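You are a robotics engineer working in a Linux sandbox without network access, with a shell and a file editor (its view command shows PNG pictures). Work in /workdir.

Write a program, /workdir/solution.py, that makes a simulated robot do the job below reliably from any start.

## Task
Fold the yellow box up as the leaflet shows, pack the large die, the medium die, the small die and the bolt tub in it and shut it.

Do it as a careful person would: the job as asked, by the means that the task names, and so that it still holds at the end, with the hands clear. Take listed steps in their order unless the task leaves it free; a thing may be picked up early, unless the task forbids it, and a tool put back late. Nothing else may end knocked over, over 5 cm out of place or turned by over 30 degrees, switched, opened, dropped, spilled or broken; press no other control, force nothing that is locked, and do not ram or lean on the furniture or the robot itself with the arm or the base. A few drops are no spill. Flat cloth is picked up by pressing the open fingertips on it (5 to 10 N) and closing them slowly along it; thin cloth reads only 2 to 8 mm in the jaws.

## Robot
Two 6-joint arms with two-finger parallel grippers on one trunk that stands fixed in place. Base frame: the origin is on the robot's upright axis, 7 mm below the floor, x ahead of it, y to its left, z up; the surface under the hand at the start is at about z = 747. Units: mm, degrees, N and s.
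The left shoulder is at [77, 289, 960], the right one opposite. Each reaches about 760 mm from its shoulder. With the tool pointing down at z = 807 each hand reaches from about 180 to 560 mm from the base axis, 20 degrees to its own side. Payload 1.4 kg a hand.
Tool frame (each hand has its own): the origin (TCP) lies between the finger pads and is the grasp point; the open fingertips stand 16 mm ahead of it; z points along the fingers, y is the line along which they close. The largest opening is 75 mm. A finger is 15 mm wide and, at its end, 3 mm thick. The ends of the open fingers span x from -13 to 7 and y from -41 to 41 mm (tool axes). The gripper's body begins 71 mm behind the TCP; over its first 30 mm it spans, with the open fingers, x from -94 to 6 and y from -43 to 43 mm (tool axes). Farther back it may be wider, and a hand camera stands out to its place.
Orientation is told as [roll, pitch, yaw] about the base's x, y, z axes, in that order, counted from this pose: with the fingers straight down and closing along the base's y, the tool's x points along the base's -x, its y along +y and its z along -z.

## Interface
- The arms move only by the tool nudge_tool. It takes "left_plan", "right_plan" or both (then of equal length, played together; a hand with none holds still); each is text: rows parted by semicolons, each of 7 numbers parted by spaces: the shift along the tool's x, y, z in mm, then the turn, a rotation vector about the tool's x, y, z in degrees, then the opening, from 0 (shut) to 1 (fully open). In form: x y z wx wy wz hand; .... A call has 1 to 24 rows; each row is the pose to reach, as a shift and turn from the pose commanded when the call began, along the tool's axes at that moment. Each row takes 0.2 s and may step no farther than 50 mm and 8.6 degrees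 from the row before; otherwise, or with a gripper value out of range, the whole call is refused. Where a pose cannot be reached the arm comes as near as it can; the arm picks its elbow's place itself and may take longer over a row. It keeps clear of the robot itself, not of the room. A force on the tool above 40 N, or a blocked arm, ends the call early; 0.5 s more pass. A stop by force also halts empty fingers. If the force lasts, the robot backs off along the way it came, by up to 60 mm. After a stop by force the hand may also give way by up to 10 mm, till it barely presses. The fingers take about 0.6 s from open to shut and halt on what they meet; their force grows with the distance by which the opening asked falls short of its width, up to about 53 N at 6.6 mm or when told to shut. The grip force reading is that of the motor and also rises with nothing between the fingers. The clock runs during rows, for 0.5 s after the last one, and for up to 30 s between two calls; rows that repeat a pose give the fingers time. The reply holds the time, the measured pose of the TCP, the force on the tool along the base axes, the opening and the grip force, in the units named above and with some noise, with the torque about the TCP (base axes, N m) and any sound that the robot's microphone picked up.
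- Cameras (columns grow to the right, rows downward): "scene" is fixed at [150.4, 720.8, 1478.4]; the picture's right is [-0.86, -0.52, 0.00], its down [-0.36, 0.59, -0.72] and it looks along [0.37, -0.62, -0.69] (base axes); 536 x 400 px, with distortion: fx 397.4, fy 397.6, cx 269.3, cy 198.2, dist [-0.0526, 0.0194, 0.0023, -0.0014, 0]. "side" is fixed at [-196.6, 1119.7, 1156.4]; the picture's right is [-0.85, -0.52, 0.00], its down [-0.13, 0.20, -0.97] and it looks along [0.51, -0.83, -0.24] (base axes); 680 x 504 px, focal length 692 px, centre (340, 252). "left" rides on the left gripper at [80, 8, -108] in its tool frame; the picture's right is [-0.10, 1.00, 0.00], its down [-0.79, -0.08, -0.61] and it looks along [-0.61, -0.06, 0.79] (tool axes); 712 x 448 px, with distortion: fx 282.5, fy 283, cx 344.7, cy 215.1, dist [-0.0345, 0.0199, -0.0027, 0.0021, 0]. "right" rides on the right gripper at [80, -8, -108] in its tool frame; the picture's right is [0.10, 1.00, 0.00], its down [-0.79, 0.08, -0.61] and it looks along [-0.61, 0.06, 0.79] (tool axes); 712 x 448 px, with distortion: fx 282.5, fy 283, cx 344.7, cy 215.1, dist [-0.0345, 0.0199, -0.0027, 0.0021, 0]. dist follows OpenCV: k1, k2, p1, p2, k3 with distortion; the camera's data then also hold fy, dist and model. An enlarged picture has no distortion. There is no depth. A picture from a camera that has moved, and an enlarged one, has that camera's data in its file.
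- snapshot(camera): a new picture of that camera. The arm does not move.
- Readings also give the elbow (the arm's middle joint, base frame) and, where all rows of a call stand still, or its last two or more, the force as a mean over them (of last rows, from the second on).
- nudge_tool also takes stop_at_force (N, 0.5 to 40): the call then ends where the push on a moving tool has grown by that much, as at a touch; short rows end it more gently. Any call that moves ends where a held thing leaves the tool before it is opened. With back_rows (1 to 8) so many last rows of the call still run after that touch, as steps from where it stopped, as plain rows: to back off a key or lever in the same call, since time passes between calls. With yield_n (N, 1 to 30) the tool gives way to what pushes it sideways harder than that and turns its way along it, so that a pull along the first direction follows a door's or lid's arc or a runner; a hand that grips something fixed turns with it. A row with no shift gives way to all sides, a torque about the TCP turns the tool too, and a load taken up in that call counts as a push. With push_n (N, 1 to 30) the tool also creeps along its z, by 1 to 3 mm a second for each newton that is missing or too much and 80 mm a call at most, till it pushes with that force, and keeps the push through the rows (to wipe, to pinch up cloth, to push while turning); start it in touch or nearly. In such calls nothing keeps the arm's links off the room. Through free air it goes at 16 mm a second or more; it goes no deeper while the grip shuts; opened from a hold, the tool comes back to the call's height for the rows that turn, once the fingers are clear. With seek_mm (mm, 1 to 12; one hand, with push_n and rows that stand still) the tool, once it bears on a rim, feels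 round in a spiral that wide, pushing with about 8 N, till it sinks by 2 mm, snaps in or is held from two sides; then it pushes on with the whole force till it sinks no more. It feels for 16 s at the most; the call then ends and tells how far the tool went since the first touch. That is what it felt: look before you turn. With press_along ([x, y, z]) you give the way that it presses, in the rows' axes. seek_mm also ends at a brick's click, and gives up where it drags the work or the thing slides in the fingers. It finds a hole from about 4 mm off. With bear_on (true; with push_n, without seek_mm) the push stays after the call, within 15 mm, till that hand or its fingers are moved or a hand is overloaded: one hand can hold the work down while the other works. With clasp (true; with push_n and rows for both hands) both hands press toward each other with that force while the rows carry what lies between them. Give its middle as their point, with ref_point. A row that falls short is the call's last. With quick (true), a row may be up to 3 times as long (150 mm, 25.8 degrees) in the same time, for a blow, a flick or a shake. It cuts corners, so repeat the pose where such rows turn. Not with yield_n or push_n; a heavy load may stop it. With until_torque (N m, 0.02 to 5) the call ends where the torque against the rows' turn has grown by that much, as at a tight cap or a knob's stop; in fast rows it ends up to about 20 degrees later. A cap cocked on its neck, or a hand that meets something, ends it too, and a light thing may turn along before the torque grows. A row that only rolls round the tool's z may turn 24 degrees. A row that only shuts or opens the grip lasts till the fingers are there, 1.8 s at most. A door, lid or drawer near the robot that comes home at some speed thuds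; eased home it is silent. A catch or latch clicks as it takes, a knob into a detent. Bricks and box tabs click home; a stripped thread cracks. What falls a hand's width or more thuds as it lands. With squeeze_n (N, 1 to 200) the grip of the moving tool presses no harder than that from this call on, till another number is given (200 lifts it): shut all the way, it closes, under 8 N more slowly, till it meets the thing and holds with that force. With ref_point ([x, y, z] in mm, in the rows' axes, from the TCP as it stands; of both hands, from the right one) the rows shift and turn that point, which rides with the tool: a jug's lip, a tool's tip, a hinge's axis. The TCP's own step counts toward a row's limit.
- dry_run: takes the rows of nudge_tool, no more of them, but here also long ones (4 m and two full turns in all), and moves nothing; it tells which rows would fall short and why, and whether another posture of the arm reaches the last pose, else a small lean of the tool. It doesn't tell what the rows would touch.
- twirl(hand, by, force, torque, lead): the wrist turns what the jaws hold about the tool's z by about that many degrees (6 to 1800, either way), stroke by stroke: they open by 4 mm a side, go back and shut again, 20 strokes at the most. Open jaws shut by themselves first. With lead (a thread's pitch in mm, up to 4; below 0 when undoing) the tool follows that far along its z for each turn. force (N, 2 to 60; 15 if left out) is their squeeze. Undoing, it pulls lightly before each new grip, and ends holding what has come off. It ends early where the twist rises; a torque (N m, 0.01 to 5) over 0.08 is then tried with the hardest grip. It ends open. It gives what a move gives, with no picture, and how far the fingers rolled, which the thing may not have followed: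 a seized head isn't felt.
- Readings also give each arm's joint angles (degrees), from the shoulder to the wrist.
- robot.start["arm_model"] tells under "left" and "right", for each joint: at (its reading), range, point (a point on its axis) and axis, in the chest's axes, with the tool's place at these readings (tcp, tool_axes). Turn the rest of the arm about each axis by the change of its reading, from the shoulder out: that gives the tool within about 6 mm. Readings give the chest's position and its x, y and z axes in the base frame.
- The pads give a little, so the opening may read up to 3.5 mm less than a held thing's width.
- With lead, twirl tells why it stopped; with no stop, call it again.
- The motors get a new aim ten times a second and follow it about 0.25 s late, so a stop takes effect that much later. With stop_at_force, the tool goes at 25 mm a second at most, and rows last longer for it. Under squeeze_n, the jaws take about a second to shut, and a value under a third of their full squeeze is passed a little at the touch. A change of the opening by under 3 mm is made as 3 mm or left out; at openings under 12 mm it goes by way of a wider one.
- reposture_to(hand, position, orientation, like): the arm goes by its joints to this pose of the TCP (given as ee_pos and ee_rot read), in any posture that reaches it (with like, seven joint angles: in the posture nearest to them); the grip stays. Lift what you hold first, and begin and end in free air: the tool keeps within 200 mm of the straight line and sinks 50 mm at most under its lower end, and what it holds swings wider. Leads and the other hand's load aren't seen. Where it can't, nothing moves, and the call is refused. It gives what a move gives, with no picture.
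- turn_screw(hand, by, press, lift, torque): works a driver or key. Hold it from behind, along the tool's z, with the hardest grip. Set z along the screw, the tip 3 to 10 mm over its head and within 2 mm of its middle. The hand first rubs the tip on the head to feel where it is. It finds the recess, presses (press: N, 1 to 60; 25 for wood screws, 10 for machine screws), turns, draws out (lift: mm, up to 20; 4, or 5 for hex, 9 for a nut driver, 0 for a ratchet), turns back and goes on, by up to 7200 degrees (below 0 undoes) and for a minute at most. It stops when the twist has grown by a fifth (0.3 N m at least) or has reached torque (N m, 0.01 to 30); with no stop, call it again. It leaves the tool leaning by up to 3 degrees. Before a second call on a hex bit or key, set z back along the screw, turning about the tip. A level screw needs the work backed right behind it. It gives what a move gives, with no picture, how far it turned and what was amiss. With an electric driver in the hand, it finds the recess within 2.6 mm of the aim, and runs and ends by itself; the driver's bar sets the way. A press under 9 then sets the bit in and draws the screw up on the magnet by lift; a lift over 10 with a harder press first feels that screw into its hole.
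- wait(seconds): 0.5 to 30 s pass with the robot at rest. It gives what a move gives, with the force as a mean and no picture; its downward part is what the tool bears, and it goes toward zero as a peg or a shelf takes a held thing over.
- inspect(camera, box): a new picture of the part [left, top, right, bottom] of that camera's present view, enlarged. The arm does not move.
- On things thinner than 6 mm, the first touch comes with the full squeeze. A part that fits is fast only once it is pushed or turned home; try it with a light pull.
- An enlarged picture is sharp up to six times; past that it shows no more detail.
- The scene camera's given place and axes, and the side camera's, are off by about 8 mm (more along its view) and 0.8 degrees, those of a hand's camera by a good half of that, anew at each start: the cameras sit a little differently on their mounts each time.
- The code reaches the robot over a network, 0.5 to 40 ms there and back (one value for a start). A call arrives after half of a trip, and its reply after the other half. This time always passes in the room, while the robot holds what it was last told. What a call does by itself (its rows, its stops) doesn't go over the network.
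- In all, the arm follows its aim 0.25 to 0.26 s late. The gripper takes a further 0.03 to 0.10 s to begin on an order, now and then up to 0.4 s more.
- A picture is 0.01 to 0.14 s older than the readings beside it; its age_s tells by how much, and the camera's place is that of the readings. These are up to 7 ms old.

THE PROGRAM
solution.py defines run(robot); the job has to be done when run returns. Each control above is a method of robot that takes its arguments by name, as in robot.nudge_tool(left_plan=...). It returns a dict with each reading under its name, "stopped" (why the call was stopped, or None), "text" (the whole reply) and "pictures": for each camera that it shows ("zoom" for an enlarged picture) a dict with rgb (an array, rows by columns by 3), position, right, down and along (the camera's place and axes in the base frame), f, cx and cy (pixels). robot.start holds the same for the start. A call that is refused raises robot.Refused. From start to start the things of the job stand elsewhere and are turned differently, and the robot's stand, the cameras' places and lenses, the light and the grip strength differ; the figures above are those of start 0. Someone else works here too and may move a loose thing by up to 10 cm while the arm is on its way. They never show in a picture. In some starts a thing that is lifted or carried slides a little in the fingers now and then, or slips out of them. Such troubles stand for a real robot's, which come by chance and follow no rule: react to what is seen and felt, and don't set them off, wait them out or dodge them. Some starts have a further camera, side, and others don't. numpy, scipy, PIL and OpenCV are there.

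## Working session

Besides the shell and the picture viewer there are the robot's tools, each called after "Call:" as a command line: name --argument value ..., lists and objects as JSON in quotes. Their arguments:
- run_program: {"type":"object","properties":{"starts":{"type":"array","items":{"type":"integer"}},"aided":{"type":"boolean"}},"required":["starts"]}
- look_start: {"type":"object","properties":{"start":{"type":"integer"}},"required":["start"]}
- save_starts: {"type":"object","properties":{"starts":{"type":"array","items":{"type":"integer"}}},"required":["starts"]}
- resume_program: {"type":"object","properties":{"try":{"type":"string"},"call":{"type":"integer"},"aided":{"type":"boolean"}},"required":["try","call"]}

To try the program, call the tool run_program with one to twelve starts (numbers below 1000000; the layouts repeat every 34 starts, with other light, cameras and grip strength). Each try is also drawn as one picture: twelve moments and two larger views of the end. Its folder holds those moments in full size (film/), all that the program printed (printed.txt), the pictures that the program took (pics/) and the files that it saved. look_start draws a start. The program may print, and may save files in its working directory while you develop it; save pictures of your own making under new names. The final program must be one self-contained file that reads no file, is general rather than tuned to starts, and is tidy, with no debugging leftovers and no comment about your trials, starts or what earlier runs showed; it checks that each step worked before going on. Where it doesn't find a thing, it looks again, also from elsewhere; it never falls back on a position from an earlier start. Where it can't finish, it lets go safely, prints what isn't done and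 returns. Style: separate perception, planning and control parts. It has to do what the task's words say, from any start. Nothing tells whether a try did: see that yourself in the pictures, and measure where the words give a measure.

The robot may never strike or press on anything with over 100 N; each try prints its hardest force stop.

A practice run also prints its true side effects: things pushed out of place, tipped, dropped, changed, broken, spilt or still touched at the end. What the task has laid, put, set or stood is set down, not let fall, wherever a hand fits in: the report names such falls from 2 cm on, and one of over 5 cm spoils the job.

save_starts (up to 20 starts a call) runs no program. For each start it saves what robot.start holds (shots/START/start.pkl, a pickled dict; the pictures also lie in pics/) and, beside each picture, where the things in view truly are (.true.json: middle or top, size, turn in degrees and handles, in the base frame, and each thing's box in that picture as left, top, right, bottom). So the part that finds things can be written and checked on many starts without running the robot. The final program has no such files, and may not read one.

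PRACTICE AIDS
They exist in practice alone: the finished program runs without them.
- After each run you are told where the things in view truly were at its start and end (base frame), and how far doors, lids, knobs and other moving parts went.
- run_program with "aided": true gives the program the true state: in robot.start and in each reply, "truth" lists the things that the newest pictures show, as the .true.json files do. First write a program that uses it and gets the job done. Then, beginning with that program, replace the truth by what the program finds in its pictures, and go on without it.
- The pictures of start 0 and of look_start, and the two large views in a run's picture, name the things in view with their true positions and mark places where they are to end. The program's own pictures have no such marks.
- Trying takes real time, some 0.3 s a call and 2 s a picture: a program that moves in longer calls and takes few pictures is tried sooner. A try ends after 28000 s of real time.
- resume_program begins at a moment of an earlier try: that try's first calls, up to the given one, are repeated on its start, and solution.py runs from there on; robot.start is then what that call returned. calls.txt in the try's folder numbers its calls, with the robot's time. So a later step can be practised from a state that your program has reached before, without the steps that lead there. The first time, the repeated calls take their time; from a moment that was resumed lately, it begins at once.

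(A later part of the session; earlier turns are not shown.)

Call:
run_program --starts '[96,97,98,99,100,101,103,105,113,120]' --aided true

```text
start 96: the program ran to its end; ended at 1728 s after 828 calls; force stops 1, the hardest at 76 N; side effects: none; picture: runs/147_start96/film.png
truly, at the start (base frame, mm): yellow box middle [526.0, 179.0, 741.0], turned 41.0 degrees; large die middle [613.0, -53.0, 756.0], turned -25.0 degrees; yellow box inside top [525.0, 180.0, 743.0], turned 41.0 degrees; medium die middle [535.0, -61.0, 755.0], turned 155.0 degrees; small die middle [538.0, -178.0, 754.0], turned -81.0 degrees; bolt tub middle [649.0, -158.0, 755.0], turned -115.0 degrees; yellow box left back ear middle [380.0, 179.0, 741.0], turned to 0.0 degrees (shut 90.0, open 0.0); yellow box left side middle [442.0, 107.0, 741.0], turned to 0.0 degrees (shut 90.0, open 0.0); yellow box left lid wing middle [326.0, 257.0, 741.0], turned to 0.0 degrees (shut 90.0, open 0.0); yellow box back wall middle [463.0, 252.0, 741.0], turned to -0.0 degrees (shut 90.0, open 0.0); yellow box left front ear middle [506.0, 33.0, 741.0], turned to -0.0 degrees (shut 90.0, open 0.0); yellow box lid middle [404.0, 320.0, 741.0], turned to -0.0 degrees (shut 90.0, open 0.0); yellow box lid flap middle [348.0, 385.0, 741.0], turned to 0.0 degrees (shut 90.0, open 0.0); yellow box front wall middle [588.0, 107.0, 741.0], turned to -0.0 degrees (shut 90.0, open 0.0); yellow box wall top middle [606.0, 86.0, 741.0], turned to -0.0 degrees (shut 90.0, open 0.0); yellow box right back ear middle [547.0, 323.0, 741.0], turned to 0.0 degrees (shut 90.0, open 0.0)
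truly, at the end (base frame, mm): yellow box middle [406.0, 16.0, 741.0], turned 9.0 degrees; large die middle [435.0, 47.0, 759.0], turned 4.0 degrees; yellow box inside top [406.0, 18.0, 743.0], turned 9.0 degrees; medium die middle [360.0, 39.0, 758.0], turned 125.0 degrees; caddy middle [516.0, 711.0, 753.0], turned -87.0 degrees
truly, parts that move: yellow box left back ear turns from 90 (shut) to 0 (open) degrees: 0 at the start, -15.4 to 165.6 on the way, 90 at the end; yellow box left side turns from 90 (shut) to 0 (open) degrees: 0 at the start, 0 to 142.4 on the way, 89.7 at the end; yellow box left lid wing turns from 90 (shut) to 0 (open) degrees: 0 at the start, 0 to 161.7 on the way, 95.5 at the end; yellow box back wall turns from 90 (shut) to 0 (open) degrees: -0 at the start, -2.4 to 90.6 on the way, 87.6 at the end; yellow box left front ear turns from 90 (shut) to 0 (open) degrees: -0 at the start, -15.4 to 162.4 on the way, 89.6 at the end; yellow box lid turns from 90 (shut) to 0 (open) degrees: -0 at the start, -1.2 to 95.2 on the way, 95.2 at the end; yellow box lid flap turns from 90 (shut) to 0 (open) degrees: 0 at the start, 0 to 101.6 on the way, 84.4 at the end; yellow box front wall turns from 90 (shut) to 0 (open) degrees: -0 at the start, -4.9 to 90.5 on the way, 89.4 at the end
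The box is folded, packed and shut.

start 97: the program ran to its end; ended at 2004 s after 936 calls; force stops 0; side effects: none; picture: runs/147_start97/film.png
truly, at the start (base frame, mm): yellow box middle [470.0, 217.0, 732.0], turned 8.0 degrees; large die middle [312.0, -146.0, 747.0], turned 141.0 degrees; yellow box inside top [469.0, 218.0, 733.0], turned 8.0 degrees; medium die middle [346.0, -18.0, 745.0], turned 130.0 degrees; small die middle [434.0, -77.0, 744.0], turned -172.0 degrees; bolt tub middle [436.0, -159.0, 746.0], turned 8.0 degrees; yellow box left side middle [360.0, 201.0, 732.0], turned to 0.0 degrees (shut 90.0, open 0.0); yellow box left front ear middle [374.0, 104.0, 732.0], turned to -0.0 degrees (shut 90.0, open 0.0); yellow box left back ear middle [347.0, 295.0, 732.0], turned to 0.0 degrees (shut 90.0, open 0.0); yellow box inner wall middle [491.0, 68.0, 732.0], turned to 0.0 degrees (shut 90.0, open 0.0); yellow box wall top middle [487.0, 95.0, 732.0], turned to -0.0 degrees (shut 90.0, open 0.0); yellow box front wall middle [483.0, 122.0, 732.0], turned to -0.0 degrees (shut 90.0, open 0.0); yellow box back wall middle [456.0, 312.0, 732.0], turned to -0.0 degrees (shut 90.0, open 0.0); yellow box left lid wing middle [343.0, 390.0, 732.0], turned to 0.0 degrees (shut 90.0, open 0.0); yellow box lid middle [443.0, 401.0, 732.0], turned to 0.0 degrees (shut 90.0, open 0.0); yellow box right side middle [579.0, 233.0, 732.0], turned to 0.0 degrees (shut 90.0, open 0.0)
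truly, at the end (base frame, mm): yellow box middle [356.0, 55.0, 732.0], turned 29.0 degrees; large die middle [374.0, 91.0, 750.0], turned 0.0 degrees; yellow box inside top [355.0, 56.0, 733.0], turned 29.0 degrees; medium die middle [309.0, 59.0, 748.0], turned -90.0 degrees; small die middle [399.0, 51.0, 747.0], turned 128.0 degrees; bolt tub middle [338.0, 11.0, 749.0], turned 126.0 degrees; yellow box right back ear middle [375.0, 143.0, 756.0], turned to 90.2 degrees (shut 90.0, open 0.0); yellow box back wall middle [321.0, 118.0, 756.0], turned to 87.9 degrees (shut 90.0, open 0.0); yellow box left back ear middle [271.0, 85.0, 756.0], turned to 90.1 degrees (shut 90.0, open 0.0); yellow box lid middle [353.0, 61.0, 776.0], turned to 94.9 degrees (shut 90.0, open 0.0); yellow box right lid wing middle [425.0, 99.0, 758.0], turned to 91.0 degrees (shut 90.0, open 0.0); yellow box right side middle [432.0, 97.0, 756.0], turned to 89.7 degrees (shut 90.0, open 0.0); yellow box left front ear middle [340.0, -33.0, 756.0], turned to 89.6 degrees (shut 90.0, open 0.0); yellow box left lid wing middle [283.0, 19.0, 758.0], turned to 93.6 degrees (shut 90.0, open 0.0); caddy middle [454.0, 683.0, 743.0], turned -90.0 degrees; yellow box left side middle [281.0, 12.0, 756.0], turned to 89.7 degrees (shut 90.0, open 0.0)
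truly, parts that move: yellow box left side turns from 90 (shut) to 0 (open) degrees: 0 at the start, 0 to 141.6 on the way, 89.7 at the end; yellow box left front ear turns from 90 (shut) to 0 (open) degrees: -0 at the start, -14.1 to 162.3 on the way, 89.6 at the end; yellow box left back ear turns from 90 (shut) to 0 (open) degrees: 0 at the start, -14.1 to 164.5 on the way, 90.1 at the end; yellow box inner wall turns from 90 (shut) to 0 (open) degrees: 0 at the start, -1.4 to 99.5 on the way, 90 at the end; yellow box wall top turns from 90 (shut) to 0 (open) degrees: -0 at the start, -0.3 to 94.4 on the way, 89.1 at the end; yellow box front wall turns from 90 (shut) to 0 (open) degrees: -0 at the start, -4.1 to 90.5 on the way, 89.4 at the end; yellow box back wall turns from 90 (shut) to 0 (open) degrees: -0 at the start, -4.2 to 90.6 on the way, 87.9 at the end; yellow box left lid wing turns from 90 (shut) to 0 (open) degrees: 0 at the start, 0 to 163 on the way, 93.6 at the end
Trying again: the medium die is not where it was
Trying again: something is in the right hand's way
The box is folded, packed and shut.

start 98: the program ran to its end; ended at 1838 s after 854 calls; force stops 0; side effects: none; picture: runs/147_start98/film.png
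truly, at the start (base frame, mm): yellow box middle [488.0, 130.0, 736.0], turned -17.0 degrees; large die middle [714.0, -158.0, 751.0], turned -37.0 degrees; yellow box inside top [489.0, 131.0, 738.0], turned -17.0 degrees; medium die middle [484.0, -130.0, 750.0], turned 119.0 degrees; small die middle [469.0, -244.0, 749.0], turned 165.0 degrees; bolt tub middle [647.0, -46.0, 750.0], turned 62.0 degrees; yellow box left front ear middle [354.0, 70.0, 736.0], turned to -0.0 degrees (shut 90.0, open 0.0); yellow box left side middle [383.0, 163.0, 736.0], turned to -0.0 degrees (shut 90.0, open 0.0); yellow box inner wall middle [443.0, -13.0, 736.0], turned to 0.0 degrees (shut 90.0, open 0.0); yellow box left back ear middle [411.0, 254.0, 736.0], turned to 0.0 degrees (shut 90.0, open 0.0); yellow box front wall middle [459.0, 38.0, 736.0], turned to -0.0 degrees (shut 90.0, open 0.0); yellow box wall top middle [451.0, 12.0, 736.0], turned to -0.0 degrees (shut 90.0, open 0.0); yellow box back wall middle [517.0, 221.0, 736.0], turned to -0.0 degrees (shut 90.0, open 0.0); yellow box left lid wing middle [449.0, 340.0, 736.0], turned to 0.0 degrees (shut 90.0, open 0.0); yellow box right front ear middle [564.0, 4.0, 736.0], turned to -0.0 degrees (shut 90.0, open 0.0); yellow box right side middle [594.0, 97.0, 736.0], turned to 0.0 degrees (shut 90.0, open 0.0)
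truly, at the end (base frame, mm): yellow box middle [419.0, -9.0, 736.0], turned 16.0 degrees; large die middle [451.0, 37.0, 754.0], turned 31.0 degrees; yellow box inside top [419.0, -8.0, 738.0], turned 16.0 degrees; medium die middle [375.0, 4.0, 753.0], turned 123.0 degrees; small die middle [463.0, -27.0, 752.0], turned -68.0 degrees; bolt tub middle [393.0, -53.0, 753.0], turned 147.0 degrees; yellow box left front ear middle [382.0, -90.0, 760.0], turned to 89.6 degrees (shut 90.0, open 0.0); yellow box back wall middle [400.0, 61.0, 760.0], turned to 87.6 degrees (shut 90.0, open 0.0); yellow box left back ear middle [343.0, 41.0, 760.0], turned to 89.4 degrees (shut 90.0, open 0.0); yellow box wall top middle [438.0, -75.0, 784.0], turned to 90.1 degrees (shut 90.0, open 0.0); yellow box left side middle [336.0, -32.0, 760.0], turned to 89.9 degrees (shut 90.0, open 0.0); yellow box front wall middle [439.0, -78.0, 760.0], turned to 89.4 degrees (shut 90.0, open 0.0); yellow box right back ear middle [458.0, 73.0, 760.0], turned to 90.1 degrees (shut 90.0, open 0.0); yellow box inner wall middle [437.0, -72.0, 761.0], turned to 89.1 degrees (shut 90.0, open 0.0); yellow box left lid wing middle [341.0, -26.0, 763.0], turned to 95.2 degrees (shut 90.0, open 0.0); yellow box lid flap middle [435.0, -67.0, 758.0], turned to 84.4 degrees (shut 90.0, open 0.0)
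truly, parts that move: yellow box left front ear turns from 90 (shut) to 0 (open) degrees: -0 at the start, -24.5 to 163.7 on the way, 89.6 at the end; yellow box left side turns from 90 (shut) to 0 (open) degrees: -0 at the start, -0 to 147 on the way, 89.9 at the end; yellow box inner wall turns from 90 (shut) to 0 (open) degrees: 0 at the start, 0 to 108.6 on the way, 89.1 at the end; yellow box left back ear turns from 90 (shut) to 0 (open) degrees: 0 at the start, -24.5 to 163.4 on the way, 89.4 at the end; yellow box front wall turns from 90 (shut) to 0 (open) degrees: -0 at the start, -5.3 to 90.6 on the way, 89.4 at the end; yellow box wall top turns from 90 (shut) to 0 (open) degrees: -0 at the start, -0.2 to 96.9 on the way, 90.1 at the end; yellow box back wall turns from 90 (shut) to 0 (open) degrees: -0 at the start, -2.2 to 90.6 on the way, 87.6 at the end; yellow box left lid wing turns from 90 (shut) to 0 (open) degrees: 0 at the start, 0 to 162.4 on the way, 95.2 at the end
The box is folded, packed and shut.

start 99: the program ran to its end; ended at 1665 s after 839 calls; force stops 1, the hardest at 41 N; side effects: none; picture: runs/147_start99/film.png
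truly, at the start (base frame, mm): yellow box middle [331.0, 141.0, 737.0], turned 0.0 degrees; large die middle [454.0, -107.0, 752.0], turned -169.0 degrees; yellow box inside top [331.0, 143.0, 739.0], turned 0.0 degrees; medium die middle [327.0, -73.0, 751.0], turned -84.0 degrees; small die middle [530.0, -96.0, 750.0], turned 163.0 degrees; bolt tub middle [391.0, -125.0, 751.0], turned -3.0 degrees; yellow box front wall middle [332.0, 45.0, 737.0], turned to -0.0 degrees (shut 90.0, open 0.0); yellow box wall top middle [332.0, 18.0, 737.0], turned to -0.0 degrees (shut 90.0, open 0.0); yellow box left side middle [221.0, 141.0, 737.0], turned to -0.0 degrees (shut 90.0, open 0.0); yellow box left front ear middle [221.0, 43.0, 737.0], turned to -0.0 degrees (shut 90.0, open 0.0); yellow box inner wall middle [332.0, -9.0, 737.0], turned to 0.0 degrees (shut 90.0, open 0.0); yellow box back wall middle [331.0, 237.0, 737.0], turned to -0.0 degrees (shut 90.0, open 0.0); yellow box right side middle [442.0, 142.0, 737.0], turned to 0.0 degrees (shut 90.0, open 0.0); yellow box right front ear middle [442.0, 44.0, 737.0], turned to -0.0 degrees (shut 90.0, open 0.0); yellow box left back ear middle [220.0, 236.0, 737.0], turned to 0.0 degrees (shut 90.0, open 0.0); yellow box right back ear middle [441.0, 237.0, 737.0], turned to 0.0 degrees (shut 90.0, open 0.0)
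truly, at the end (base frame, mm): yellow box middle [419.0, 36.0, 737.0], turned 20.0 degrees; large die middle [375.0, 48.0, 755.0], turned 159.0 degrees; yellow box inside top [418.0, 38.0, 739.0], turned 20.0 degrees; medium die middle [441.0, 74.0, 754.0], turned -14.0 degrees; small die middle [391.0, 1.0, 753.0], turned 142.0 degrees; bolt tub middle [461.0, 21.0, 754.0], turned 75.0 degrees; caddy middle [374.0, 664.0, 749.0], turned -86.0 degrees; yellow box back wall middle [394.0, 104.0, 761.0], turned to 87.7 degrees (shut 90.0, open 0.0); yellow box right back ear middle [452.0, 120.0, 761.0], turned to 90.3 degrees (shut 90.0, open 0.0); yellow box left back ear middle [340.0, 80.0, 761.0], turned to 89.8 degrees (shut 90.0, open 0.0); yellow box left front ear middle [388.0, -48.0, 761.0], turned to 89.6 degrees (shut 90.0, open 0.0); yellow box lid middle [417.0, 42.0, 782.0], turned to 95.2 degrees (shut 90.0, open 0.0); die box leaflet middle [671.0, 223.0, 868.0], turned -85.0 degrees; yellow box right lid wing middle [493.0, 68.0, 764.0], turned to 96.4 degrees (shut 90.0, open 0.0); yellow box right side middle [500.0, 65.0, 761.0], turned to 89.7 degrees (shut 90.0, open 0.0); yellow box wall top middle [442.0, -29.0, 785.0], turned to 87.4 degrees (shut 90.0, open 0.0)
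truly, parts that move: yellow box front wall turns from 90 (shut) to 0 (open) degrees: -0 at the start, -7.5 to 90.5 on the way, 89.4 at the end; yellow box wall top turns from 90 (shut) to 0 (open) degrees: -0 at the start, -0.2 to 92.8 on the way, 87.4 at the end; yellow box left side turns from 90 (shut) to 0 (open) degrees: -0 at the start, -0 to 143.4 on the way, 89.7 at the end; yellow box left front ear turns from 90 (shut) to 0 (open) degrees: -0 at the start, -18.5 to 163.5 on the way, 89.6 at the end; yellow box inner wall turns from 90 (shut) to 0 (open) degrees: 0 at the start, -1.6 to 108.5 on the way, 91.7 at the end; yellow box back wall turns from 90 (shut) to 0 (open) degrees: -0 at the start, -2.3 to 90.6 on the way, 87.7 at the end; yellow box right side turns from 90 (shut) to 0 (open) degrees: 0 at the start, 0 to 146.7 on the way, 89.7 at the end; yellow box right front ear turns from 90 (shut) to 0 (open) degrees: -0 at the start, -24.4 to 158.2 on the way, 89.6 at the end
Trying again: stopped in row 22 (left hand): the force on the tool passed its limit at 41 N (the readings are from after the
The box is folded, packed and shut.

start 100: the program ran to its end; ended at 1697 s after 767 calls; force stops 1, the hardest at 62 N; side effects: none; picture: runs/147_start100/film.png
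truly, at the start (base frame, mm): yellow box middle [395.0, 212.0, 732.0], turned 32.0 degrees; large die middle [407.0, -162.0, 747.0], turned -132.0 degrees; yellow box inside top [394.0, 214.0, 733.0], turned 32.0 degrees; medium die middle [481.0, -99.0, 745.0], turned -130.0 degrees; small die middle [470.0, -27.0, 744.0], turned 34.0 degrees; bolt tub middle [330.0, -64.0, 746.0], turned 63.0 degrees; yellow box left side middle [301.0, 154.0, 732.0], turned to 0.0 degrees (shut 90.0, open 0.0); yellow box left front ear middle [352.0, 72.0, 732.0], turned to -0.0 degrees (shut 90.0, open 0.0); yellow box front wall middle [446.0, 131.0, 732.0], turned to -0.0 degrees (shut 90.0, open 0.0); yellow box wall top middle [460.0, 108.0, 732.0], turned to -0.0 degrees (shut 90.0, open 0.0); yellow box inner wall middle [474.0, 85.0, 732.0], turned to -0.0 degrees (shut 90.0, open 0.0); yellow box left back ear middle [251.0, 235.0, 732.0], turned to 0.0 degrees (shut 90.0, open 0.0); yellow box back wall middle [345.0, 294.0, 732.0], turned to -0.0 degrees (shut 90.0, open 0.0); yellow box right side middle [489.0, 271.0, 732.0], turned to -0.0 degrees (shut 90.0, open 0.0); yellow box right front ear middle [541.0, 188.0, 732.0], turned to -0.0 degrees (shut 90.0, open 0.0); yellow box right back ear middle [439.0, 352.0, 732.0], turned to 0.0 degrees (shut 90.0, open 0.0)
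truly, at the end (base frame, mm): yellow box middle [340.0, 52.0, 732.0], turned 9.0 degrees; large die middle [298.0, 75.0, 750.0], turned 177.0 degrees; yellow box inside top [340.0, 54.0, 733.0], turned 9.0 degrees; medium die middle [378.0, 36.0, 748.0], turned -109.0 degrees; small die middle [308.0, 20.0, 747.0], turned 144.0 degrees; bolt tub middle [369.0, 92.0, 749.0], turned 103.0 degrees; yellow box left back ear middle [271.0, 110.0, 756.0], turned to 90.4 degrees (shut 90.0, open 0.0); yellow box back wall middle [329.0, 124.0, 756.0], turned to 87.6 degrees (shut 90.0, open 0.0); yellow box right back ear middle [388.0, 129.0, 756.0], turned to 90.2 degrees (shut 90.0, open 0.0); yellow box lid middle [339.0, 59.0, 777.0], turned to 95.2 degrees (shut 90.0, open 0.0); yellow box left lid wing middle [260.0, 44.0, 758.0], turned to 95.6 degrees (shut 90.0, open 0.0); yellow box left side middle [255.0, 38.0, 756.0], turned to 90.1 degrees (shut 90.0, open 0.0); caddy middle [411.0, 679.0, 743.0], turned -88.0 degrees; yellow box right lid wing middle [418.0, 70.0, 758.0], turned to 96.4 degrees (shut 90.0, open 0.0); yellow box left front ear middle [295.0, -25.0, 756.0], turned to 89.6 degrees (shut 90.0, open 0.0); yellow box right side middle [426.0, 66.0, 756.0], turned to 89.7 degrees (shut 90.0, open 0.0)
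truly, parts that move: yellow box left side turns from 90 (shut) to 0 (open) degrees: 0 at the start, 0 to 143.8 on the way, 90.1 at the end; yellow box left front ear turns from 90 (shut) to 0 (open) degrees: -0 at the start, -19.1 to 163.1 on the way, 89.6 at the end; yellow box front wall turns from 90 (shut) to 0 (open) degrees: -0 at the start, -6.6 to 90.9 on the way, 89.4 at the end; yellow box wall top turns from 90 (shut) to 0 (open) degrees: -0 at the start, -0.3 to 96.5 on the way, 84.7 at the end; yellow box inner wall turns from 90 (shut) to 0 (open) degrees: -0 at the start, -0 to 108.7 on the way, 94.5 at the end; yellow box left back ear turns from 90 (shut) to 0 (open) degrees: 0 at the start, -19.1 to 165.8 on the way, 90.4 at the end; yellow box back wall turns from 90 (shut) to 0 (open) degrees: -0 at the start, -2.3 to 90.6 on the way, 87.6 at the end; yellow box right side turns from 90 (shut) to 0 (open) degrees: -0 at the start, -0 to 148.4 on the way, 89.7 at the end
Trying again: the small die is not in the hand
The box is folded, packed and shut.

start 101: the program ran to its end; ended at 1892 s after 827 calls; force stops 0; side effects: none; picture: runs/147_start101/film.png
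truly, at the start (base frame, mm): yellow box middle [465.0, 175.0, 750.0], turned 29.0 degrees; large die middle [482.0, -115.0, 765.0], turned 156.0 degrees; yellow box inside top [464.0, 176.0, 751.0], turned 29.0 degrees; medium die middle [596.0, -84.0, 763.0], turned 161.0 degrees; small die middle [489.0, -199.0, 762.0], turned 126.0 degrees; bolt tub middle [406.0, -93.0, 764.0], turned 89.0 degrees; yellow box left side middle [368.0, 121.0, 750.0], turned to 0.0 degrees (shut 90.0, open 0.0); yellow box left back ear middle [322.0, 204.0, 750.0], turned to 0.0 degrees (shut 90.0, open 0.0); yellow box left front ear middle [416.0, 36.0, 750.0], turned to -0.0 degrees (shut 90.0, open 0.0); yellow box left lid wing middle [285.0, 291.0, 750.0], turned to 0.0 degrees (shut 90.0, open 0.0); yellow box back wall middle [418.0, 259.0, 750.0], turned to -0.0 degrees (shut 90.0, open 0.0); yellow box front wall middle [511.0, 91.0, 750.0], turned to -0.0 degrees (shut 90.0, open 0.0); yellow box lid middle [374.0, 338.0, 750.0], turned to -0.0 degrees (shut 90.0, open 0.0); yellow box wall top middle [525.0, 67.0, 750.0], turned to -0.0 degrees (shut 90.0, open 0.0); yellow box inner wall middle [538.0, 44.0, 750.0], turned to -0.0 degrees (shut 90.0, open 0.0); yellow box right side middle [561.0, 229.0, 750.0], turned to 0.0 degrees (shut 90.0, open 0.0)
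truly, at the end (base frame, mm): yellow box middle [410.0, 100.0, 750.0], turned 12.0 degrees; large die middle [370.0, 114.0, 768.0], turned 177.0 degrees; yellow box inside top [410.0, 102.0, 751.0], turned 12.0 degrees; medium die middle [441.0, 125.0, 766.0], turned -148.0 degrees; small die middle [379.0, 62.0, 765.0], turned -136.0 degrees; bolt tub middle [448.0, 81.0, 767.0], turned 111.0 degrees; yellow box left back ear middle [338.0, 155.0, 774.0], turned to 89.3 degrees (shut 90.0, open 0.0); yellow box back wall middle [395.0, 172.0, 774.0], turned to 85.7 degrees (shut 90.0, open 0.0); yellow box left lid wing middle [331.0, 87.0, 800.0], turned to 95.0 degrees (shut 90.0, open 0.0); yellow box lid middle [408.0, 111.0, 816.0], turned to 77.8 degrees (shut 90.0, open 0.0); yellow box right back ear middle [455.0, 179.0, 774.0], turned to 89.3 degrees (shut 90.0, open 0.0); yellow box left side middle [325.0, 82.0, 774.0], turned to 89.6 degrees (shut 90.0, open 0.0); yellow box right lid wing middle [487.0, 120.0, 800.0], turned to 97.7 degrees (shut 90.0, open 0.0); yellow box lid flap middle [422.0, 43.0, 816.0], turned to 89.4 degrees (shut 90.0, open 0.0); yellow box right side middle [495.0, 118.0, 774.0], turned to 89.6 degrees (shut 90.0, open 0.0)
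truly, parts that move: yellow box left side turns from 90 (shut) to 0 (open) degrees: 0 at the start, 0 to 143.3 on the way, 89.6 at the end; yellow box left back ear turns from 90 (shut) to 0 (open) degrees: 0 at the start, -15.7 to 164.7 on the way, 89.3 at the end; yellow box left front ear turns from 90 (shut) to 0 (open) degrees: -0 at the start, -15.6 to 163.7 on the way, 89.6 at the end; yellow box left lid wing turns from 90 (shut) to 0 (open) degrees: 0 at the start, 0 to 160.9 on the way, 95 at the end; yellow box back wall turns from 90 (shut) to 0 (open) degrees: -0 at the start, -1.6 to 90.6 on the way, 85.7 at the end; yellow box front wall turns from 90 (shut) to 0 (open) degrees: -0 at the start, -7.4 to 92.7 on the way, 89.4 at the end; yellow box lid turns from 90 (shut) to 0 (open) degrees: -0 at the start, -0.7 to 77.9 on the way, 77.8 at the end; yellow box wall top turns from 90 (shut) to 0 (open) degrees: -0 at the start, -0.3 to 97.4 on the way, 91.6 at the end
Trying again: the flap does not go in
Not done: the large die and the small die and the bolt tub cannot be found

start 103: the program ran to its end; ended at 2205 s after 993 calls; force stops 1, the hardest at 70 N; side effects: none; picture: runs/147_start103/film.png
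truly, at the start (base frame, mm): yellow box middle [525.0, 206.0, 739.0], turned 23.0 degrees; large die middle [564.0, -11.0, 754.0], turned 168.0 degrees; yellow box inside top [524.0, 208.0, 741.0], turned 23.0 degrees; medium die middle [386.0, -36.0, 753.0], turned -171.0 degrees; small die middle [451.0, -69.0, 752.0], turned 135.0 degrees; bolt tub middle [378.0, 120.0, 753.0], turned -174.0 degrees; yellow box left back ear middle [386.0, 250.0, 739.0], turned to 0.0 degrees (shut 90.0, open 0.0); yellow box left lid wing middle [358.0, 340.0, 739.0], turned to 0.0 degrees (shut 90.0, open 0.0); yellow box left side middle [423.0, 162.0, 739.0], turned to 0.0 degrees (shut 90.0, open 0.0); yellow box back wall middle [487.0, 294.0, 739.0], turned to -0.0 degrees (shut 90.0, open 0.0); yellow box lid middle [451.0, 377.0, 739.0], turned to 0.0 degrees (shut 90.0, open 0.0); yellow box lid flap middle [416.0, 456.0, 739.0], turned to 0.0 degrees (shut 90.0, open 0.0); yellow box left front ear middle [462.0, 73.0, 739.0], turned to -0.0 degrees (shut 90.0, open 0.0); yellow box right back ear middle [588.0, 338.0, 739.0], turned to 0.0 degrees (shut 90.0, open 0.0); yellow box right lid wing middle [541.0, 420.0, 739.0], turned to 0.0 degrees (shut 90.0, open 0.0); yellow box front wall middle [563.0, 119.0, 739.0], turned to -0.0 degrees (shut 90.0, open 0.0)
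truly, at the end (base frame, mm): yellow box middle [390.0, 65.0, 739.0], turned 10.0 degrees; large die middle [419.0, 97.0, 757.0], turned -153.0 degrees; yellow box inside top [389.0, 66.0, 741.0], turned 10.0 degrees; medium die middle [349.0, 83.0, 756.0], turned -151.0 degrees; small die middle [357.0, 38.0, 755.0], turned -56.0 degrees; bolt tub middle [430.0, 48.0, 756.0], turned 162.0 degrees; yellow box left back ear middle [319.0, 122.0, 763.0], turned to 89.5 degrees (shut 90.0, open 0.0); yellow box back wall middle [377.0, 136.0, 763.0], turned to 87.6 degrees (shut 90.0, open 0.0); yellow box right back ear middle [437.0, 142.0, 763.0], turned to 89.9 degrees (shut 90.0, open 0.0); yellow box left lid wing middle [310.0, 56.0, 766.0], turned to 94.9 degrees (shut 90.0, open 0.0); yellow box lid middle [389.0, 71.0, 784.0], turned to 95.2 degrees (shut 90.0, open 0.0); yellow box left side middle [304.0, 50.0, 763.0], turned to 89.8 degrees (shut 90.0, open 0.0); yellow box right lid wing middle [468.0, 83.0, 766.0], turned to 97.0 degrees (shut 90.0, open 0.0); yellow box left front ear middle [345.0, -13.0, 763.0], turned to 89.6 degrees (shut 90.0, open 0.0); yellow box right side middle [475.0, 79.0, 763.0], turned to 89.7 degrees (shut 90.0, open 0.0)
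truly, parts that move: yellow box left back ear turns from 90 (shut) to 0 (open) degrees: 0 at the start, -24 to 164.7 on the way, 89.5 at the end; yellow box left lid wing turns from 90 (shut) to 0 (open) degrees: 0 at the start, 0 to 164.2 on the way, 94.9 at the end; yellow box left side turns from 90 (shut) to 0 (open) degrees: 0 at the start, 0 to 145.9 on the way, 89.8 at the end; yellow box back wall turns from 90 (shut) to 0 (open) degrees: -0 at the start, -0.9 to 90.6 on the way, 87.6 at the end; yellow box lid turns from 90 (shut) to 0 (open) degrees: 0 at the start, -0.6 to 95.2 on the way, 95.2 at the end; yellow box lid flap turns from 90 (shut) to 0 (open) degrees: 0 at the start, 0 to 107 on the way, 84.4 at the end; yellow box left front ear turns from 90 (shut) to 0 (open) degrees: -0 at the start, -23.3 to 162.8 on the way, 89.6 at the end; yellow box right back ear turns from 90 (shut) to 0 (open) degrees: 0 at the start, -17.4 to 158.1 on the way, 89.9 at the end
Trying again: stopped in row 1 (right hand): the force on the tool passed its limit at 70 N (the readings are from after the
The box is folded, packed and shut.

start 105: the program ran to its end; ended at 1967 s after 856 calls; force stops 0; side effects: none; picture: runs/147_start105/film.png
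truly, at the start (base frame, mm): yellow box middle [302.0, 69.0, 733.0], turned 28.0 degrees; large die middle [486.0, -206.0, 748.0], turned 104.0 degrees; yellow box inside top [301.0, 70.0, 735.0], turned 28.0 degrees; medium die middle [428.0, -128.0, 747.0], turned 1.0 degrees; small die middle [556.0, 46.0, 746.0], turned 58.0 degrees; bolt tub middle [567.0, -61.0, 747.0], turned -37.0 degrees; yellow box inner wall middle [373.0, -64.0, 733.0], turned to 0.0 degrees (shut 90.0, open 0.0); yellow box wall top middle [360.0, -40.0, 733.0], turned to -0.0 degrees (shut 90.0, open 0.0); yellow box left front ear middle [250.0, -69.0, 733.0], turned to -0.0 degrees (shut 90.0, open 0.0); yellow box left side middle [204.0, 17.0, 733.0], turned to -0.0 degrees (shut 90.0, open 0.0); yellow box back wall middle [257.0, 153.0, 733.0], turned to -0.0 degrees (shut 90.0, open 0.0); yellow box front wall middle [347.0, -16.0, 733.0], turned to -0.0 degrees (shut 90.0, open 0.0); yellow box left back ear middle [160.0, 101.0, 733.0], turned to 0.0 degrees (shut 90.0, open 0.0); yellow box right side middle [400.0, 121.0, 733.0], turned to 0.0 degrees (shut 90.0, open 0.0); yellow box right back ear middle [354.0, 205.0, 733.0], turned to 0.0 degrees (shut 90.0, open 0.0); yellow box lid middle [214.0, 233.0, 733.0], turned to -0.0 degrees (shut 90.0, open 0.0)
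truly, at the end (base frame, mm): yellow box middle [374.0, -50.0, 733.0], turned 10.0 degrees; large die middle [331.0, -28.0, 751.0], turned 33.0 degrees; yellow box inside top [374.0, -48.0, 735.0], turned 10.0 degrees; medium die middle [410.0, -65.0, 750.0], turned 52.0 degrees; small die middle [401.0, -10.0, 749.0], turned 8.0 degrees; bolt tub middle [340.0, -84.0, 750.0], turned 33.0 degrees; caddy middle [-22.0, 472.0, 745.0], turned -43.0 degrees; die box leaflet middle [552.0, 284.0, 865.0], turned -49.0 degrees; caddy leaflet middle [114.0, 747.0, 865.0], turned -43.0 degrees; yellow box left back ear middle [304.0, 7.0, 758.0], turned to 90.4 degrees (shut 90.0, open 0.0); yellow box back wall middle [362.0, 22.0, 758.0], turned to 87.8 degrees (shut 90.0, open 0.0)
truly, parts that move: yellow box inner wall turns from 90 (shut) to 0 (open) degrees: 0 at the start, 0 to 108.6 on the way, 92.3 at the end; yellow box wall top turns from 90 (shut) to 0 (open) degrees: -0 at the start, -0.2 to 92.8 on the way, 86.8 at the end; yellow box left front ear turns from 90 (shut) to 0 (open) degrees: -0 at the start, -24.5 to 163.3 on the way, 89.6 at the end; yellow box left side turns from 90 (shut) to 0 (open) degrees: -0 at the start, -0 to 146.5 on the way, 89.2 at the end; yellow box back wall turns from 90 (shut) to 0 (open) degrees: -0 at the start, -2.8 to 90.7 on the way, 87.8 at the end; yellow box front wall turns from 90 (shut) to 0 (open) degrees: -0 at the start, -6.7 to 90.5 on the way, 89.4 at the end; yellow box left back ear turns from 90 (shut) to 0 (open) degrees: 0 at the start, -24.5 to 163.5 on the way, 90.4 at the end; yellow box right side turns from 90 (shut) to 0 (open) degrees: 0 at the start, 0 to 146.9 on the way, 89.7 at the end
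The box is folded, packed and shut.

start 113: the program ran to its end; ended at 2049 s after 968 calls; force stops 1, the hardest at 40 N; side effects: none; picture: runs/147_start113/film.png
truly, at the start (base frame, mm): yellow box middle [326.0, 104.0, 744.0], turned 50.0 degrees; large die middle [511.0, -81.0, 759.0], turned 87.0 degrees; yellow box inside top [325.0, 105.0, 746.0], turned 50.0 degrees; medium die middle [616.0, -60.0, 758.0], turned -134.0 degrees; small die middle [412.0, -118.0, 757.0], turned 33.0 degrees; bolt tub middle [475.0, -171.0, 758.0], turned -154.0 degrees; yellow box front wall middle [400.0, 43.0, 744.0], turned to -0.0 degrees (shut 90.0, open 0.0); yellow box left side middle [256.0, 19.0, 744.0], turned to 0.0 degrees (shut 90.0, open 0.0); yellow box back wall middle [252.0, 165.0, 744.0], turned to -0.0 degrees (shut 90.0, open 0.0); yellow box wall top middle [421.0, 26.0, 744.0], turned to -0.0 degrees (shut 90.0, open 0.0); yellow box right side middle [396.0, 189.0, 744.0], turned to 0.0 degrees (shut 90.0, open 0.0); yellow box left front ear middle [331.0, -43.0, 744.0], turned to -0.0 degrees (shut 90.0, open 0.0); yellow box left back ear middle [182.0, 80.0, 744.0], turned to 0.0 degrees (shut 90.0, open 0.0); yellow box inner wall middle [442.0, 9.0, 744.0], turned to 0.0 degrees (shut 90.0, open 0.0); yellow box right front ear middle [472.0, 127.0, 744.0], turned to -0.0 degrees (shut 90.0, open 0.0); yellow box right back ear middle [323.0, 250.0, 744.0], turned to 0.0 degrees (shut 90.0, open 0.0)
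truly, at the end (base frame, mm): yellow box middle [343.0, 99.0, 744.0], turned 31.0 degrees; large die middle [511.0, -81.0, 759.0], turned 87.0 degrees; yellow box inside top [342.0, 101.0, 746.0], turned 31.0 degrees; medium die middle [616.0, -60.0, 758.0], turned -134.0 degrees; small die middle [437.0, -248.0, 757.0], turned 4.0 degrees; bolt tub middle [475.0, -171.0, 758.0], turned -154.0 degrees; yellow box lid flap middle [205.0, 326.0, 759.0], turned to 47.0 degrees (shut 90.0, open 0.0); yellow box right lid wing middle [313.0, 302.0, 762.0], turned to 96.8 degrees (shut 90.0, open 0.0); yellow box lid middle [246.0, 258.0, 744.0], turned to -0.2 degrees (shut 90.0, open 0.0); yellow box left lid wing middle [177.0, 219.0, 762.0], turned to 96.9 degrees (shut 90.0, open 0.0); yellow box right back ear middle [359.0, 188.0, 768.0], turned to 91.9 degrees (shut 90.0, open 0.0); yellow box back wall middle [293.0, 181.0, 744.0], turned to 0.1 degrees (shut 90.0, open 0.0); caddy middle [5.0, 512.0, 756.0], turned -52.0 degrees; yellow box left back ear middle [257.0, 126.0, 768.0], turned to 91.4 degrees (shut 90.0, open 0.0); die box leaflet middle [543.0, 253.0, 875.0], turned -43.0 degrees; yellow box right side middle [417.0, 144.0, 768.0], turned to 89.6 degrees (shut 90.0, open 0.0)
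truly, parts that move: yellow box front wall turns from 90 (shut) to 0 (open) degrees: -0 at the start, -9.2 to 90.6 on the way, 89.4 at the end; yellow box left side turns from 90 (shut) to 0 (open) degrees: 0 at the start, 0 to 147.8 on the way, 89.6 at the end; yellow box back wall turns from 90 (shut) to 0 (open) degrees: -0 at the start, -1.4 to 2.2 on the way, 0.1 at the end; yellow box wall top turns from 90 (shut) to 0 (open) degrees: -0 at the start, -0.3 to 93.9 on the way, 87.2 at the end; yellow box right side turns from 90 (shut) to 0 (open) degrees: 0 at the start, 0 to 147.5 on the way, 89.6 at the end; yellow box left front ear turns from 90 (shut) to 0 (open) degrees: -0 at the start, -25.4 to 163.6 on the way, 89.6 at the end; yellow box left back ear turns from 90 (shut) to 0 (open) degrees: 0 at the start, -25.5 to 165.9 on the way, 91.4 at the end; yellow box inner wall turns from 90 (shut) to 0 (open) degrees: 0 at the start, -1.4 to 108.4 on the way, 91.9 at the end
Trying again: stopped in row 21 (left hand): the force on the tool passed its limit at 40 N (the readings are from after the
Trying again: left hand out of reach, approached as far as the arm can row 1 (row 1: the arm would meet the robot's body; sh
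Trying again: left hand out of reach, approached as far as the arm can row 1 (row 1: the arm would meet the robot's body; sh
Trying again: left hand out of reach, approached as far as the arm can row 1 (row 1: the arm would meet the robot's body; sh
Trying again: left hand out of reach, approached as far as the arm can row 2 (row 2: the arm would meet the robot's body; sh
Not done: the lid does not fold

start 120: the program ran to its end; ended at 1562 s after 783 calls; force stops 0; side effects: none; picture: runs/147_start120/film.png
truly, at the start (base frame, mm): yellow box middle [355.0, 148.0, 736.0], turned 47.0 degrees; large die middle [649.0, 32.0, 751.0], turned -70.0 degrees; yellow box inside top [353.0, 150.0, 738.0], turned 47.0 degrees; medium die middle [337.0, -116.0, 750.0], turned -81.0 degrees; small die middle [467.0, -157.0, 749.0], turned 137.0 degrees; bolt tub middle [489.0, -19.0, 750.0], turned 4.0 degrees; yellow box front wall middle [425.0, 83.0, 736.0], turned to -0.0 degrees (shut 90.0, open 0.0); yellow box right side middle [430.0, 230.0, 736.0], turned to 0.0 degrees (shut 90.0, open 0.0); yellow box back wall middle [284.0, 214.0, 736.0], turned to -0.0 degrees (shut 90.0, open 0.0); yellow box left front ear middle [351.0, 1.0, 736.0], turned to -0.0 degrees (shut 90.0, open 0.0); yellow box wall top middle [445.0, 65.0, 736.0], turned to -0.0 degrees (shut 90.0, open 0.0); yellow box left side middle [279.0, 67.0, 736.0], turned to 0.0 degrees (shut 90.0, open 0.0); yellow box right front ear middle [501.0, 163.0, 736.0], turned to -0.0 degrees (shut 90.0, open 0.0); yellow box right back ear middle [360.0, 294.0, 736.0], turned to 0.0 degrees (shut 90.0, open 0.0); yellow box inner wall middle [465.0, 47.0, 736.0], turned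 to 0.0 degrees (shut 90.0, open 0.0); yellow box left back ear middle [210.0, 132.0, 736.0], turned to 0.0 degrees (shut 90.0, open 0.0)
truly, at the end (base frame, mm): yellow box middle [366.0, -42.0, 736.0], turned 10.0 degrees; large die middle [390.0, -10.0, 754.0], turned -31.0 degrees; yellow box inside top [366.0, -40.0, 738.0], turned 10.0 degrees; medium die middle [323.0, -23.0, 753.0], turned -140.0 degrees; small die middle [407.0, -66.0, 752.0], turned -33.0 degrees; bolt tub middle [333.0, -79.0, 753.0], turned 83.0 degrees; die box leaflet middle [511.0, 359.0, 868.0], turned -51.0 degrees; yellow box left front ear middle [321.0, -119.0, 761.0], turned to 89.6 degrees (shut 90.0, open 0.0); caddy middle [-14.0, 561.0, 748.0], turned -51.0 degrees; yellow box wall top middle [378.0, -110.0, 785.0], turned to 86.5 degrees (shut 90.0, open 0.0); yellow box front wall middle [379.0, -113.0, 761.0], turned to 89.4 degrees (shut 90.0, open 0.0); yellow box inner wall middle [377.0, -106.0, 761.0], turned to 92.6 degrees (shut 90.0, open 0.0); yellow box lid flap middle [377.0, -101.0, 760.0], turned to 85.1 degrees (shut 90.0, open 0.0); yellow box left side middle [281.0, -57.0, 761.0], turned to 89.7 degrees (shut 90.0, open 0.0); yellow box left lid wing middle [286.0, -51.0, 764.0], turned to 94.9 degrees (shut 90.0, open 0.0); yellow box right front ear middle [435.0, -100.0, 761.0], turned to 89.6 degrees (shut 90.0, open 0.0)
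truly, parts that move: yellow box front wall turns from 90 (shut) to 0 (open) degrees: -0 at the start, -6.1 to 90.5 on the way, 89.4 at the end; yellow box right side turns from 90 (shut) to 0 (open) degrees: 0 at the start, 0 to 146.5 on the way, 89.7 at the end; yellow box back wall turns from 90 (shut) to 0 (open) degrees: -0 at the start, -3.8 to 90.5 on the way, 87.6 at the end; yellow box left front ear turns from 90 (shut) to 0 (open) degrees: -0 at the start, -29.4 to 163.4 on the way, 89.6 at the end; yellow box wall top turns from 90 (shut) to 0 (open) degrees: -0 at the start, -0.3 to 90.5 on the way, 86.5 at the end; yellow box left side turns from 90 (shut) to 0 (open) degrees: 0 at the start, 0 to 149.1 on the way, 89.7 at the end; yellow box right front ear turns from 90 (shut) to 0 (open) degrees: -0 at the start, -23.3 to 155.1 on the way, 89.6 at the end; yellow box right back ear turns from 90 (shut) to 0 (open) degrees: 0 at the start, -23.4 to 164.2 on the way, 89.4 at the end
The box is folded, packed and shut.
```

```bash
cd /workdir; for r in runs/147*; do echo $r $(tail -2 $r/dev.txt | cut -c1-90); done
```

```text
runs/147_start100 PRINT #765 The box is folded, packed and shut. END #767 t=1697 wall 1767
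runs/147_start101 PRINT #822 Not done: the large die and the small die and the bolt tub cannot be found END #827 t=1892 wall 1829
runs/147_start103 PRINT #991 The box is folded, packed and shut. END #993 t=2204 wall 2049
runs/147_start105 PRINT #854 The box is folded, packed and shut. END #856 t=1967 wall 1933
runs/147_start113 PRINT #962 Not done: the lid does not fold END #968 t=2049 wall 1962
runs/147_start120 PRINT #781 The box is folded, packed and shut. END #783 t=1562 wall 1460
runs/147_start96 PRINT #826 The box is folded, packed and shut. END #828 t=1728 wall 1698
runs/147_start97 PRINT #934 The box is folded, packed and shut. END #936 t=2004 wall 2011
runs/147_start98 PRINT #852 The box is folded, packed and shut. END #854 t=1838 wall 1727
runs/147_start99 PRINT #837 The box is folded, packed and shut. END #839 t=1665 wall 1691
```

```bash
cd /workdir && for s in 96 100 103; do echo == $s; grep -v "find#" runs/147_start$s/dev.txt | grep -B4 -A5 "\] *stopped in row.*force" | cut -c1-170; done; echo == 101; grep -v "find#" runs/147_start101/dev.txt | grep -A22 "shut -" | cut -c1-190; echo == 113;  grep -v "find#" runs/147_start113/dev.txt | tail -32 | cut -c1-170; cat tmp/ca.py
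```

```text
== 96
   rolling#436 tip [ -4.6 -73.6  31.8] dev [ -4.6 -13.  -12.2] op 39.6
  see#440 (418,82,-9) front=44 roll=85 agree 0.83/479 TRUE top=47 inner=17 SEEN top=31 inner=54
#441 t=928/917 roll r (0, -1, 0) pin [ 0. 42.] tilt 20
  see#447 (418,82,-9)  agree 0.82/397 TRUE inner=17 SEEN inner=53
   [454]  stopped in row 6 (right hand): the force on the tool passed its limit 
   rolling#454 tip [ -2.4 -77.2   5.5] dev [0. 0. 0.] op 54.8
   pinched#458 tip [ -4.  -72.3   9.4] dev [-4.  -3.1 -8.1] op 8.8
   [461] click, click 
   pinched#462 tip [ -6.6 -77.9   7.2] dev [ -6.6  -8.7 -10.3] op 8.8
   pinched#466 tip [ -4.2 -78.3   6.3] dev [ -4.2  -9.2 -11.2] op 8.6
== 100
   rolling#395 tip [-20.5 -76.   38.2] dev [ -0.5 -18.7  -5.1] op 47.2
  see#398 (373,197,-10) front=45 roll=63 agree 0.81/295 TRUE fs=84 SEEN fs=79
#399 t=874/863 roll r (-20, 1, 10) pin [ 0. 42.] tilt 20
  see#406 (373,197,-10)  agree 0.83/247 TRUE fs=84 SEEN fs=79
   [413]  stopped in row 6 (right hand): the force on the tool passed its limit 
   rolling#413 tip [-23.6 -76.8   9.4] dev [0. 0. 0.] op 54.6
   pinched#418 tip [-23.7 -69.   17.7] dev [-3.7  0.1 -0.9] op 8.6
   [422] click, click 
   pinched#423 tip [-25.6 -72.2  10.7] dev [-5.5 -3.  -7.8] op 9.0
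   pinched#428 tip [-27.4 -72.8   9.7] dev [-7.4 -3.6 -8.8] op 8.6
== 103
  see#470 (384,225,-9) front=47 roll=57 agree 0.80/239 TRUE ns=84 nbe=91 SEEN ns=79 nbe=86
#471 t=1066/988 roll r (-20, 1, 20) pin [ 0. 42.] tilt 20
  see#479 (384,225,-9)  agree 0.79/209 TRUE nbe=91 SEEN nbe=86
   rolling#488 tip [-23.6 -77.1  32. ] dev [ -3.6 -19.8 -11.7] op 47.6
   [489]  stopped in row 1 (right hand): the force on the tool passed its limit 
PRINT #489 Trying again: stopped in row 1 (right hand): the force on the tool passed its limit at 70 N (the readings are from after the stop); the commanded pose is now t
  see#504 (384,227,-9)  agree 0.76/506 TRUE top=53 inner=29 SEEN top=25 inner=33
  examined#504 front=50 top=9 inner=72 ns=83 nfe=88 nbe=91 fs=82 ffe=85 fbe=90 WAS top=25 inner=33
#527 t=1184/1083 roll r (-20, 1, 20) pin [ 0. 42.] tilt 20
  see#535 (385,227,-9)  agree 0.96/204
== 101
#743 t=1684 shut -
  see#754 (426,46,19) lid=66 agree 0.55/197
   tucked#757 tip [-23.3 -49.7  66.8] dev [ 1.7 -4.4 -2.3] op 0.0
   lowered#758 tip [  1.1 -14.9  81.9] dev [ 1.1  5.2 15.4] op 0.0
   lowered#759 tip [  1.1 -14.5  80.6] dev [ 1.1  5.6 14.2] op 0.0
  see#762 (423,59,19) lid=66 agree 0.63/240 moved 13/1 TRUE back=86 lid=72 SEEN back=93 lid=66
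   tucked#767 tip [-23.4 -43.3  68. ] dev [ 1.6 -2.9  0.2] op 0.0
   lowered#768 tip [  0.7 -22.7  85.6] dev [ 0.7 -2.5 19.1] op 0.0
   lowered#769 tip [  0.4 -22.3  85. ] dev [ 0.4 -2.1 18.6] op 0.0
  see#772 (416,80,15) lid=69 agree 0.64/237 moved 22/4 TRUE lid=76 SEEN lid=69
   tucked#776 tip [-22.3 -43.7  62.7] dev [ 2.7 -7.5  0.1] op 0.0
   lowered#777 tip [ -2.5 -30.3  88.2] dev [ -2.5 -10.1  21.8] op 0.0
   lowered#778 tip [ -3.2 -30.4  87.4] dev [ -3.2 -10.3  21. ] op 0.0
PRINT #779 Trying again: the flap does not go in
  see#790 (413,99,12) back=88 lid=76 agree 0.63/388 moved 20/3 TRUE flap=89 fbe=89 SEEN flap=49 fbe=84
  examined#790 front=90 top=90 inner=90 back=88 lid=76 flap=96 ns=90 nfe=90 nbe=92 nw=96 fs=90 ffe=90 fbe=83 fw=100 WAS flap=49
PRINT #822 Not done: the large die and the small die and the bolt tub cannot be found
END #827 t=1892 wall 1829
== 113
#673 t=1349/1314 near_wing l (184, 1, 10) 
  see#685 (314,-60,-22) nw=96 agree 0.84/757
  see#693 (314,-60,-22)  agree 0.86/1014
  examined#693 front=90 top=90 inner=90 flap=47 ns=90 nfe=90 nbe=91 nw=97 fs=90 ffe=90 fbe=91 fw=98
#703 t=1425 carry r to (310,0,10)
  see#713 (314,1,10)  agree 0.91/537 TRUE fbe=92 SEEN fbe=87
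#724 t=1471/1450 lid l (-40, 1, 12) pin [-45. -35.] tilt 10
  see#730 (314,1,10)  agree 0.93/458
PRINT #734 Trying again: left hand out of reach, approached as far as the arm can row 1 (row 1: the arm would meet the robot's body; short by 5.0 mm and 1.0 degrees)
  see#751 (314,2,10)  agree 0.83/773
  examined#751 front=90 top=90 inner=90 flap=47 ns=90 nfe=90 nbe=89 nw=99 fs=90 ffe=90 fbe=89 fw=99
#773 t=1585 carry l to (325,40,20)
  see#787 (328,39,21)  agree 0.81/588
#798 t=1648/1596 lid l (0, 1, 12) pin [-45. -10.] tilt 10
  see#803 (328,39,21)  agree 0.88/449
PRINT #807 Trying again: left hand out of reach, approached as far as the arm can row 1 (row 1: the arm would meet the robot's body; short by 6.0 mm and 1.0 degrees)
  see#824 (328,39,21)  agree 0.78/893
  examined#824 front=90 top=90 inner=90 flap=46 ns=90 nfe=90 nbe=89 nw=101 fs=90 ffe=90 fbe=90 fw=96
#846 t=1763/1703 lid l (0, 1, 12) pin [-45. -10.] tilt 10
  see#853 (327,39,21)  agree 0.86/442
PRINT #857 Trying again: left hand out of reach, approached as far as the arm can row 1 (row 1: the arm would meet the robot's body; short by 8.0 mm and 1.0 degrees)
  see#874 (327,39,21)  agree 0.80/920
  examined#874 front=90 top=90 inner=90 flap=46 ns=90 nfe=90 nbe=90 nw=101 fs=90 ffe=90 fbe=90 fw=96
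#896 t=1878 carry l to (340,100,30)
  see#909 (342,98,31)  agree 0.82/612
#920 t=1939/1871 lid l (40, 1, 12) pin [-45. -35.] tilt 0
  see#928 (342,98,31)  agree 0.79/423
PRINT #933 Trying again: left hand out of reach, approached as far as the arm can row 2 (row 2: the arm would meet the robot's body; short by 11.0 mm and 0.0 degrees)
  see#951 (343,98,31)  agree 0.77/847
  examined#951 front=90 top=90 inner=90 flap=47 ns=90 nfe=90 nbe=89 nw=100 fs=90 ffe=90 fbe=89 fw=97
PRINT #962 Not done: the lid does not fold
END #968 t=2049 wall 1962
"""ca.py FULLRUN from to hand: readings"""
import sys,pickle,numpy as np
d=pickle.load(open(f'runs/{sys.argv[1]}/dev.pkl','rb')); h=sys.argv[4]; I=lambda v:[int(round(x)) for x in v]
for n,k,r in d['calls']:
    if int(sys.argv[2])<=n<=int(sys.argv[3]) and h+'_ee_pos' in r and k[0] in 'nrw': print(n,k[:3],I(r[h+'_ee_pos']),I(np.array(r[h+'_joint angles'])[[0,1,3,4,5,6]]),I(r[h+'_wrist_force']),r[h+'_opening'],*[(x+str(r[x]))[:130] for x in r if 'reach' in x],(r['stopped'] or '')[:60])
```

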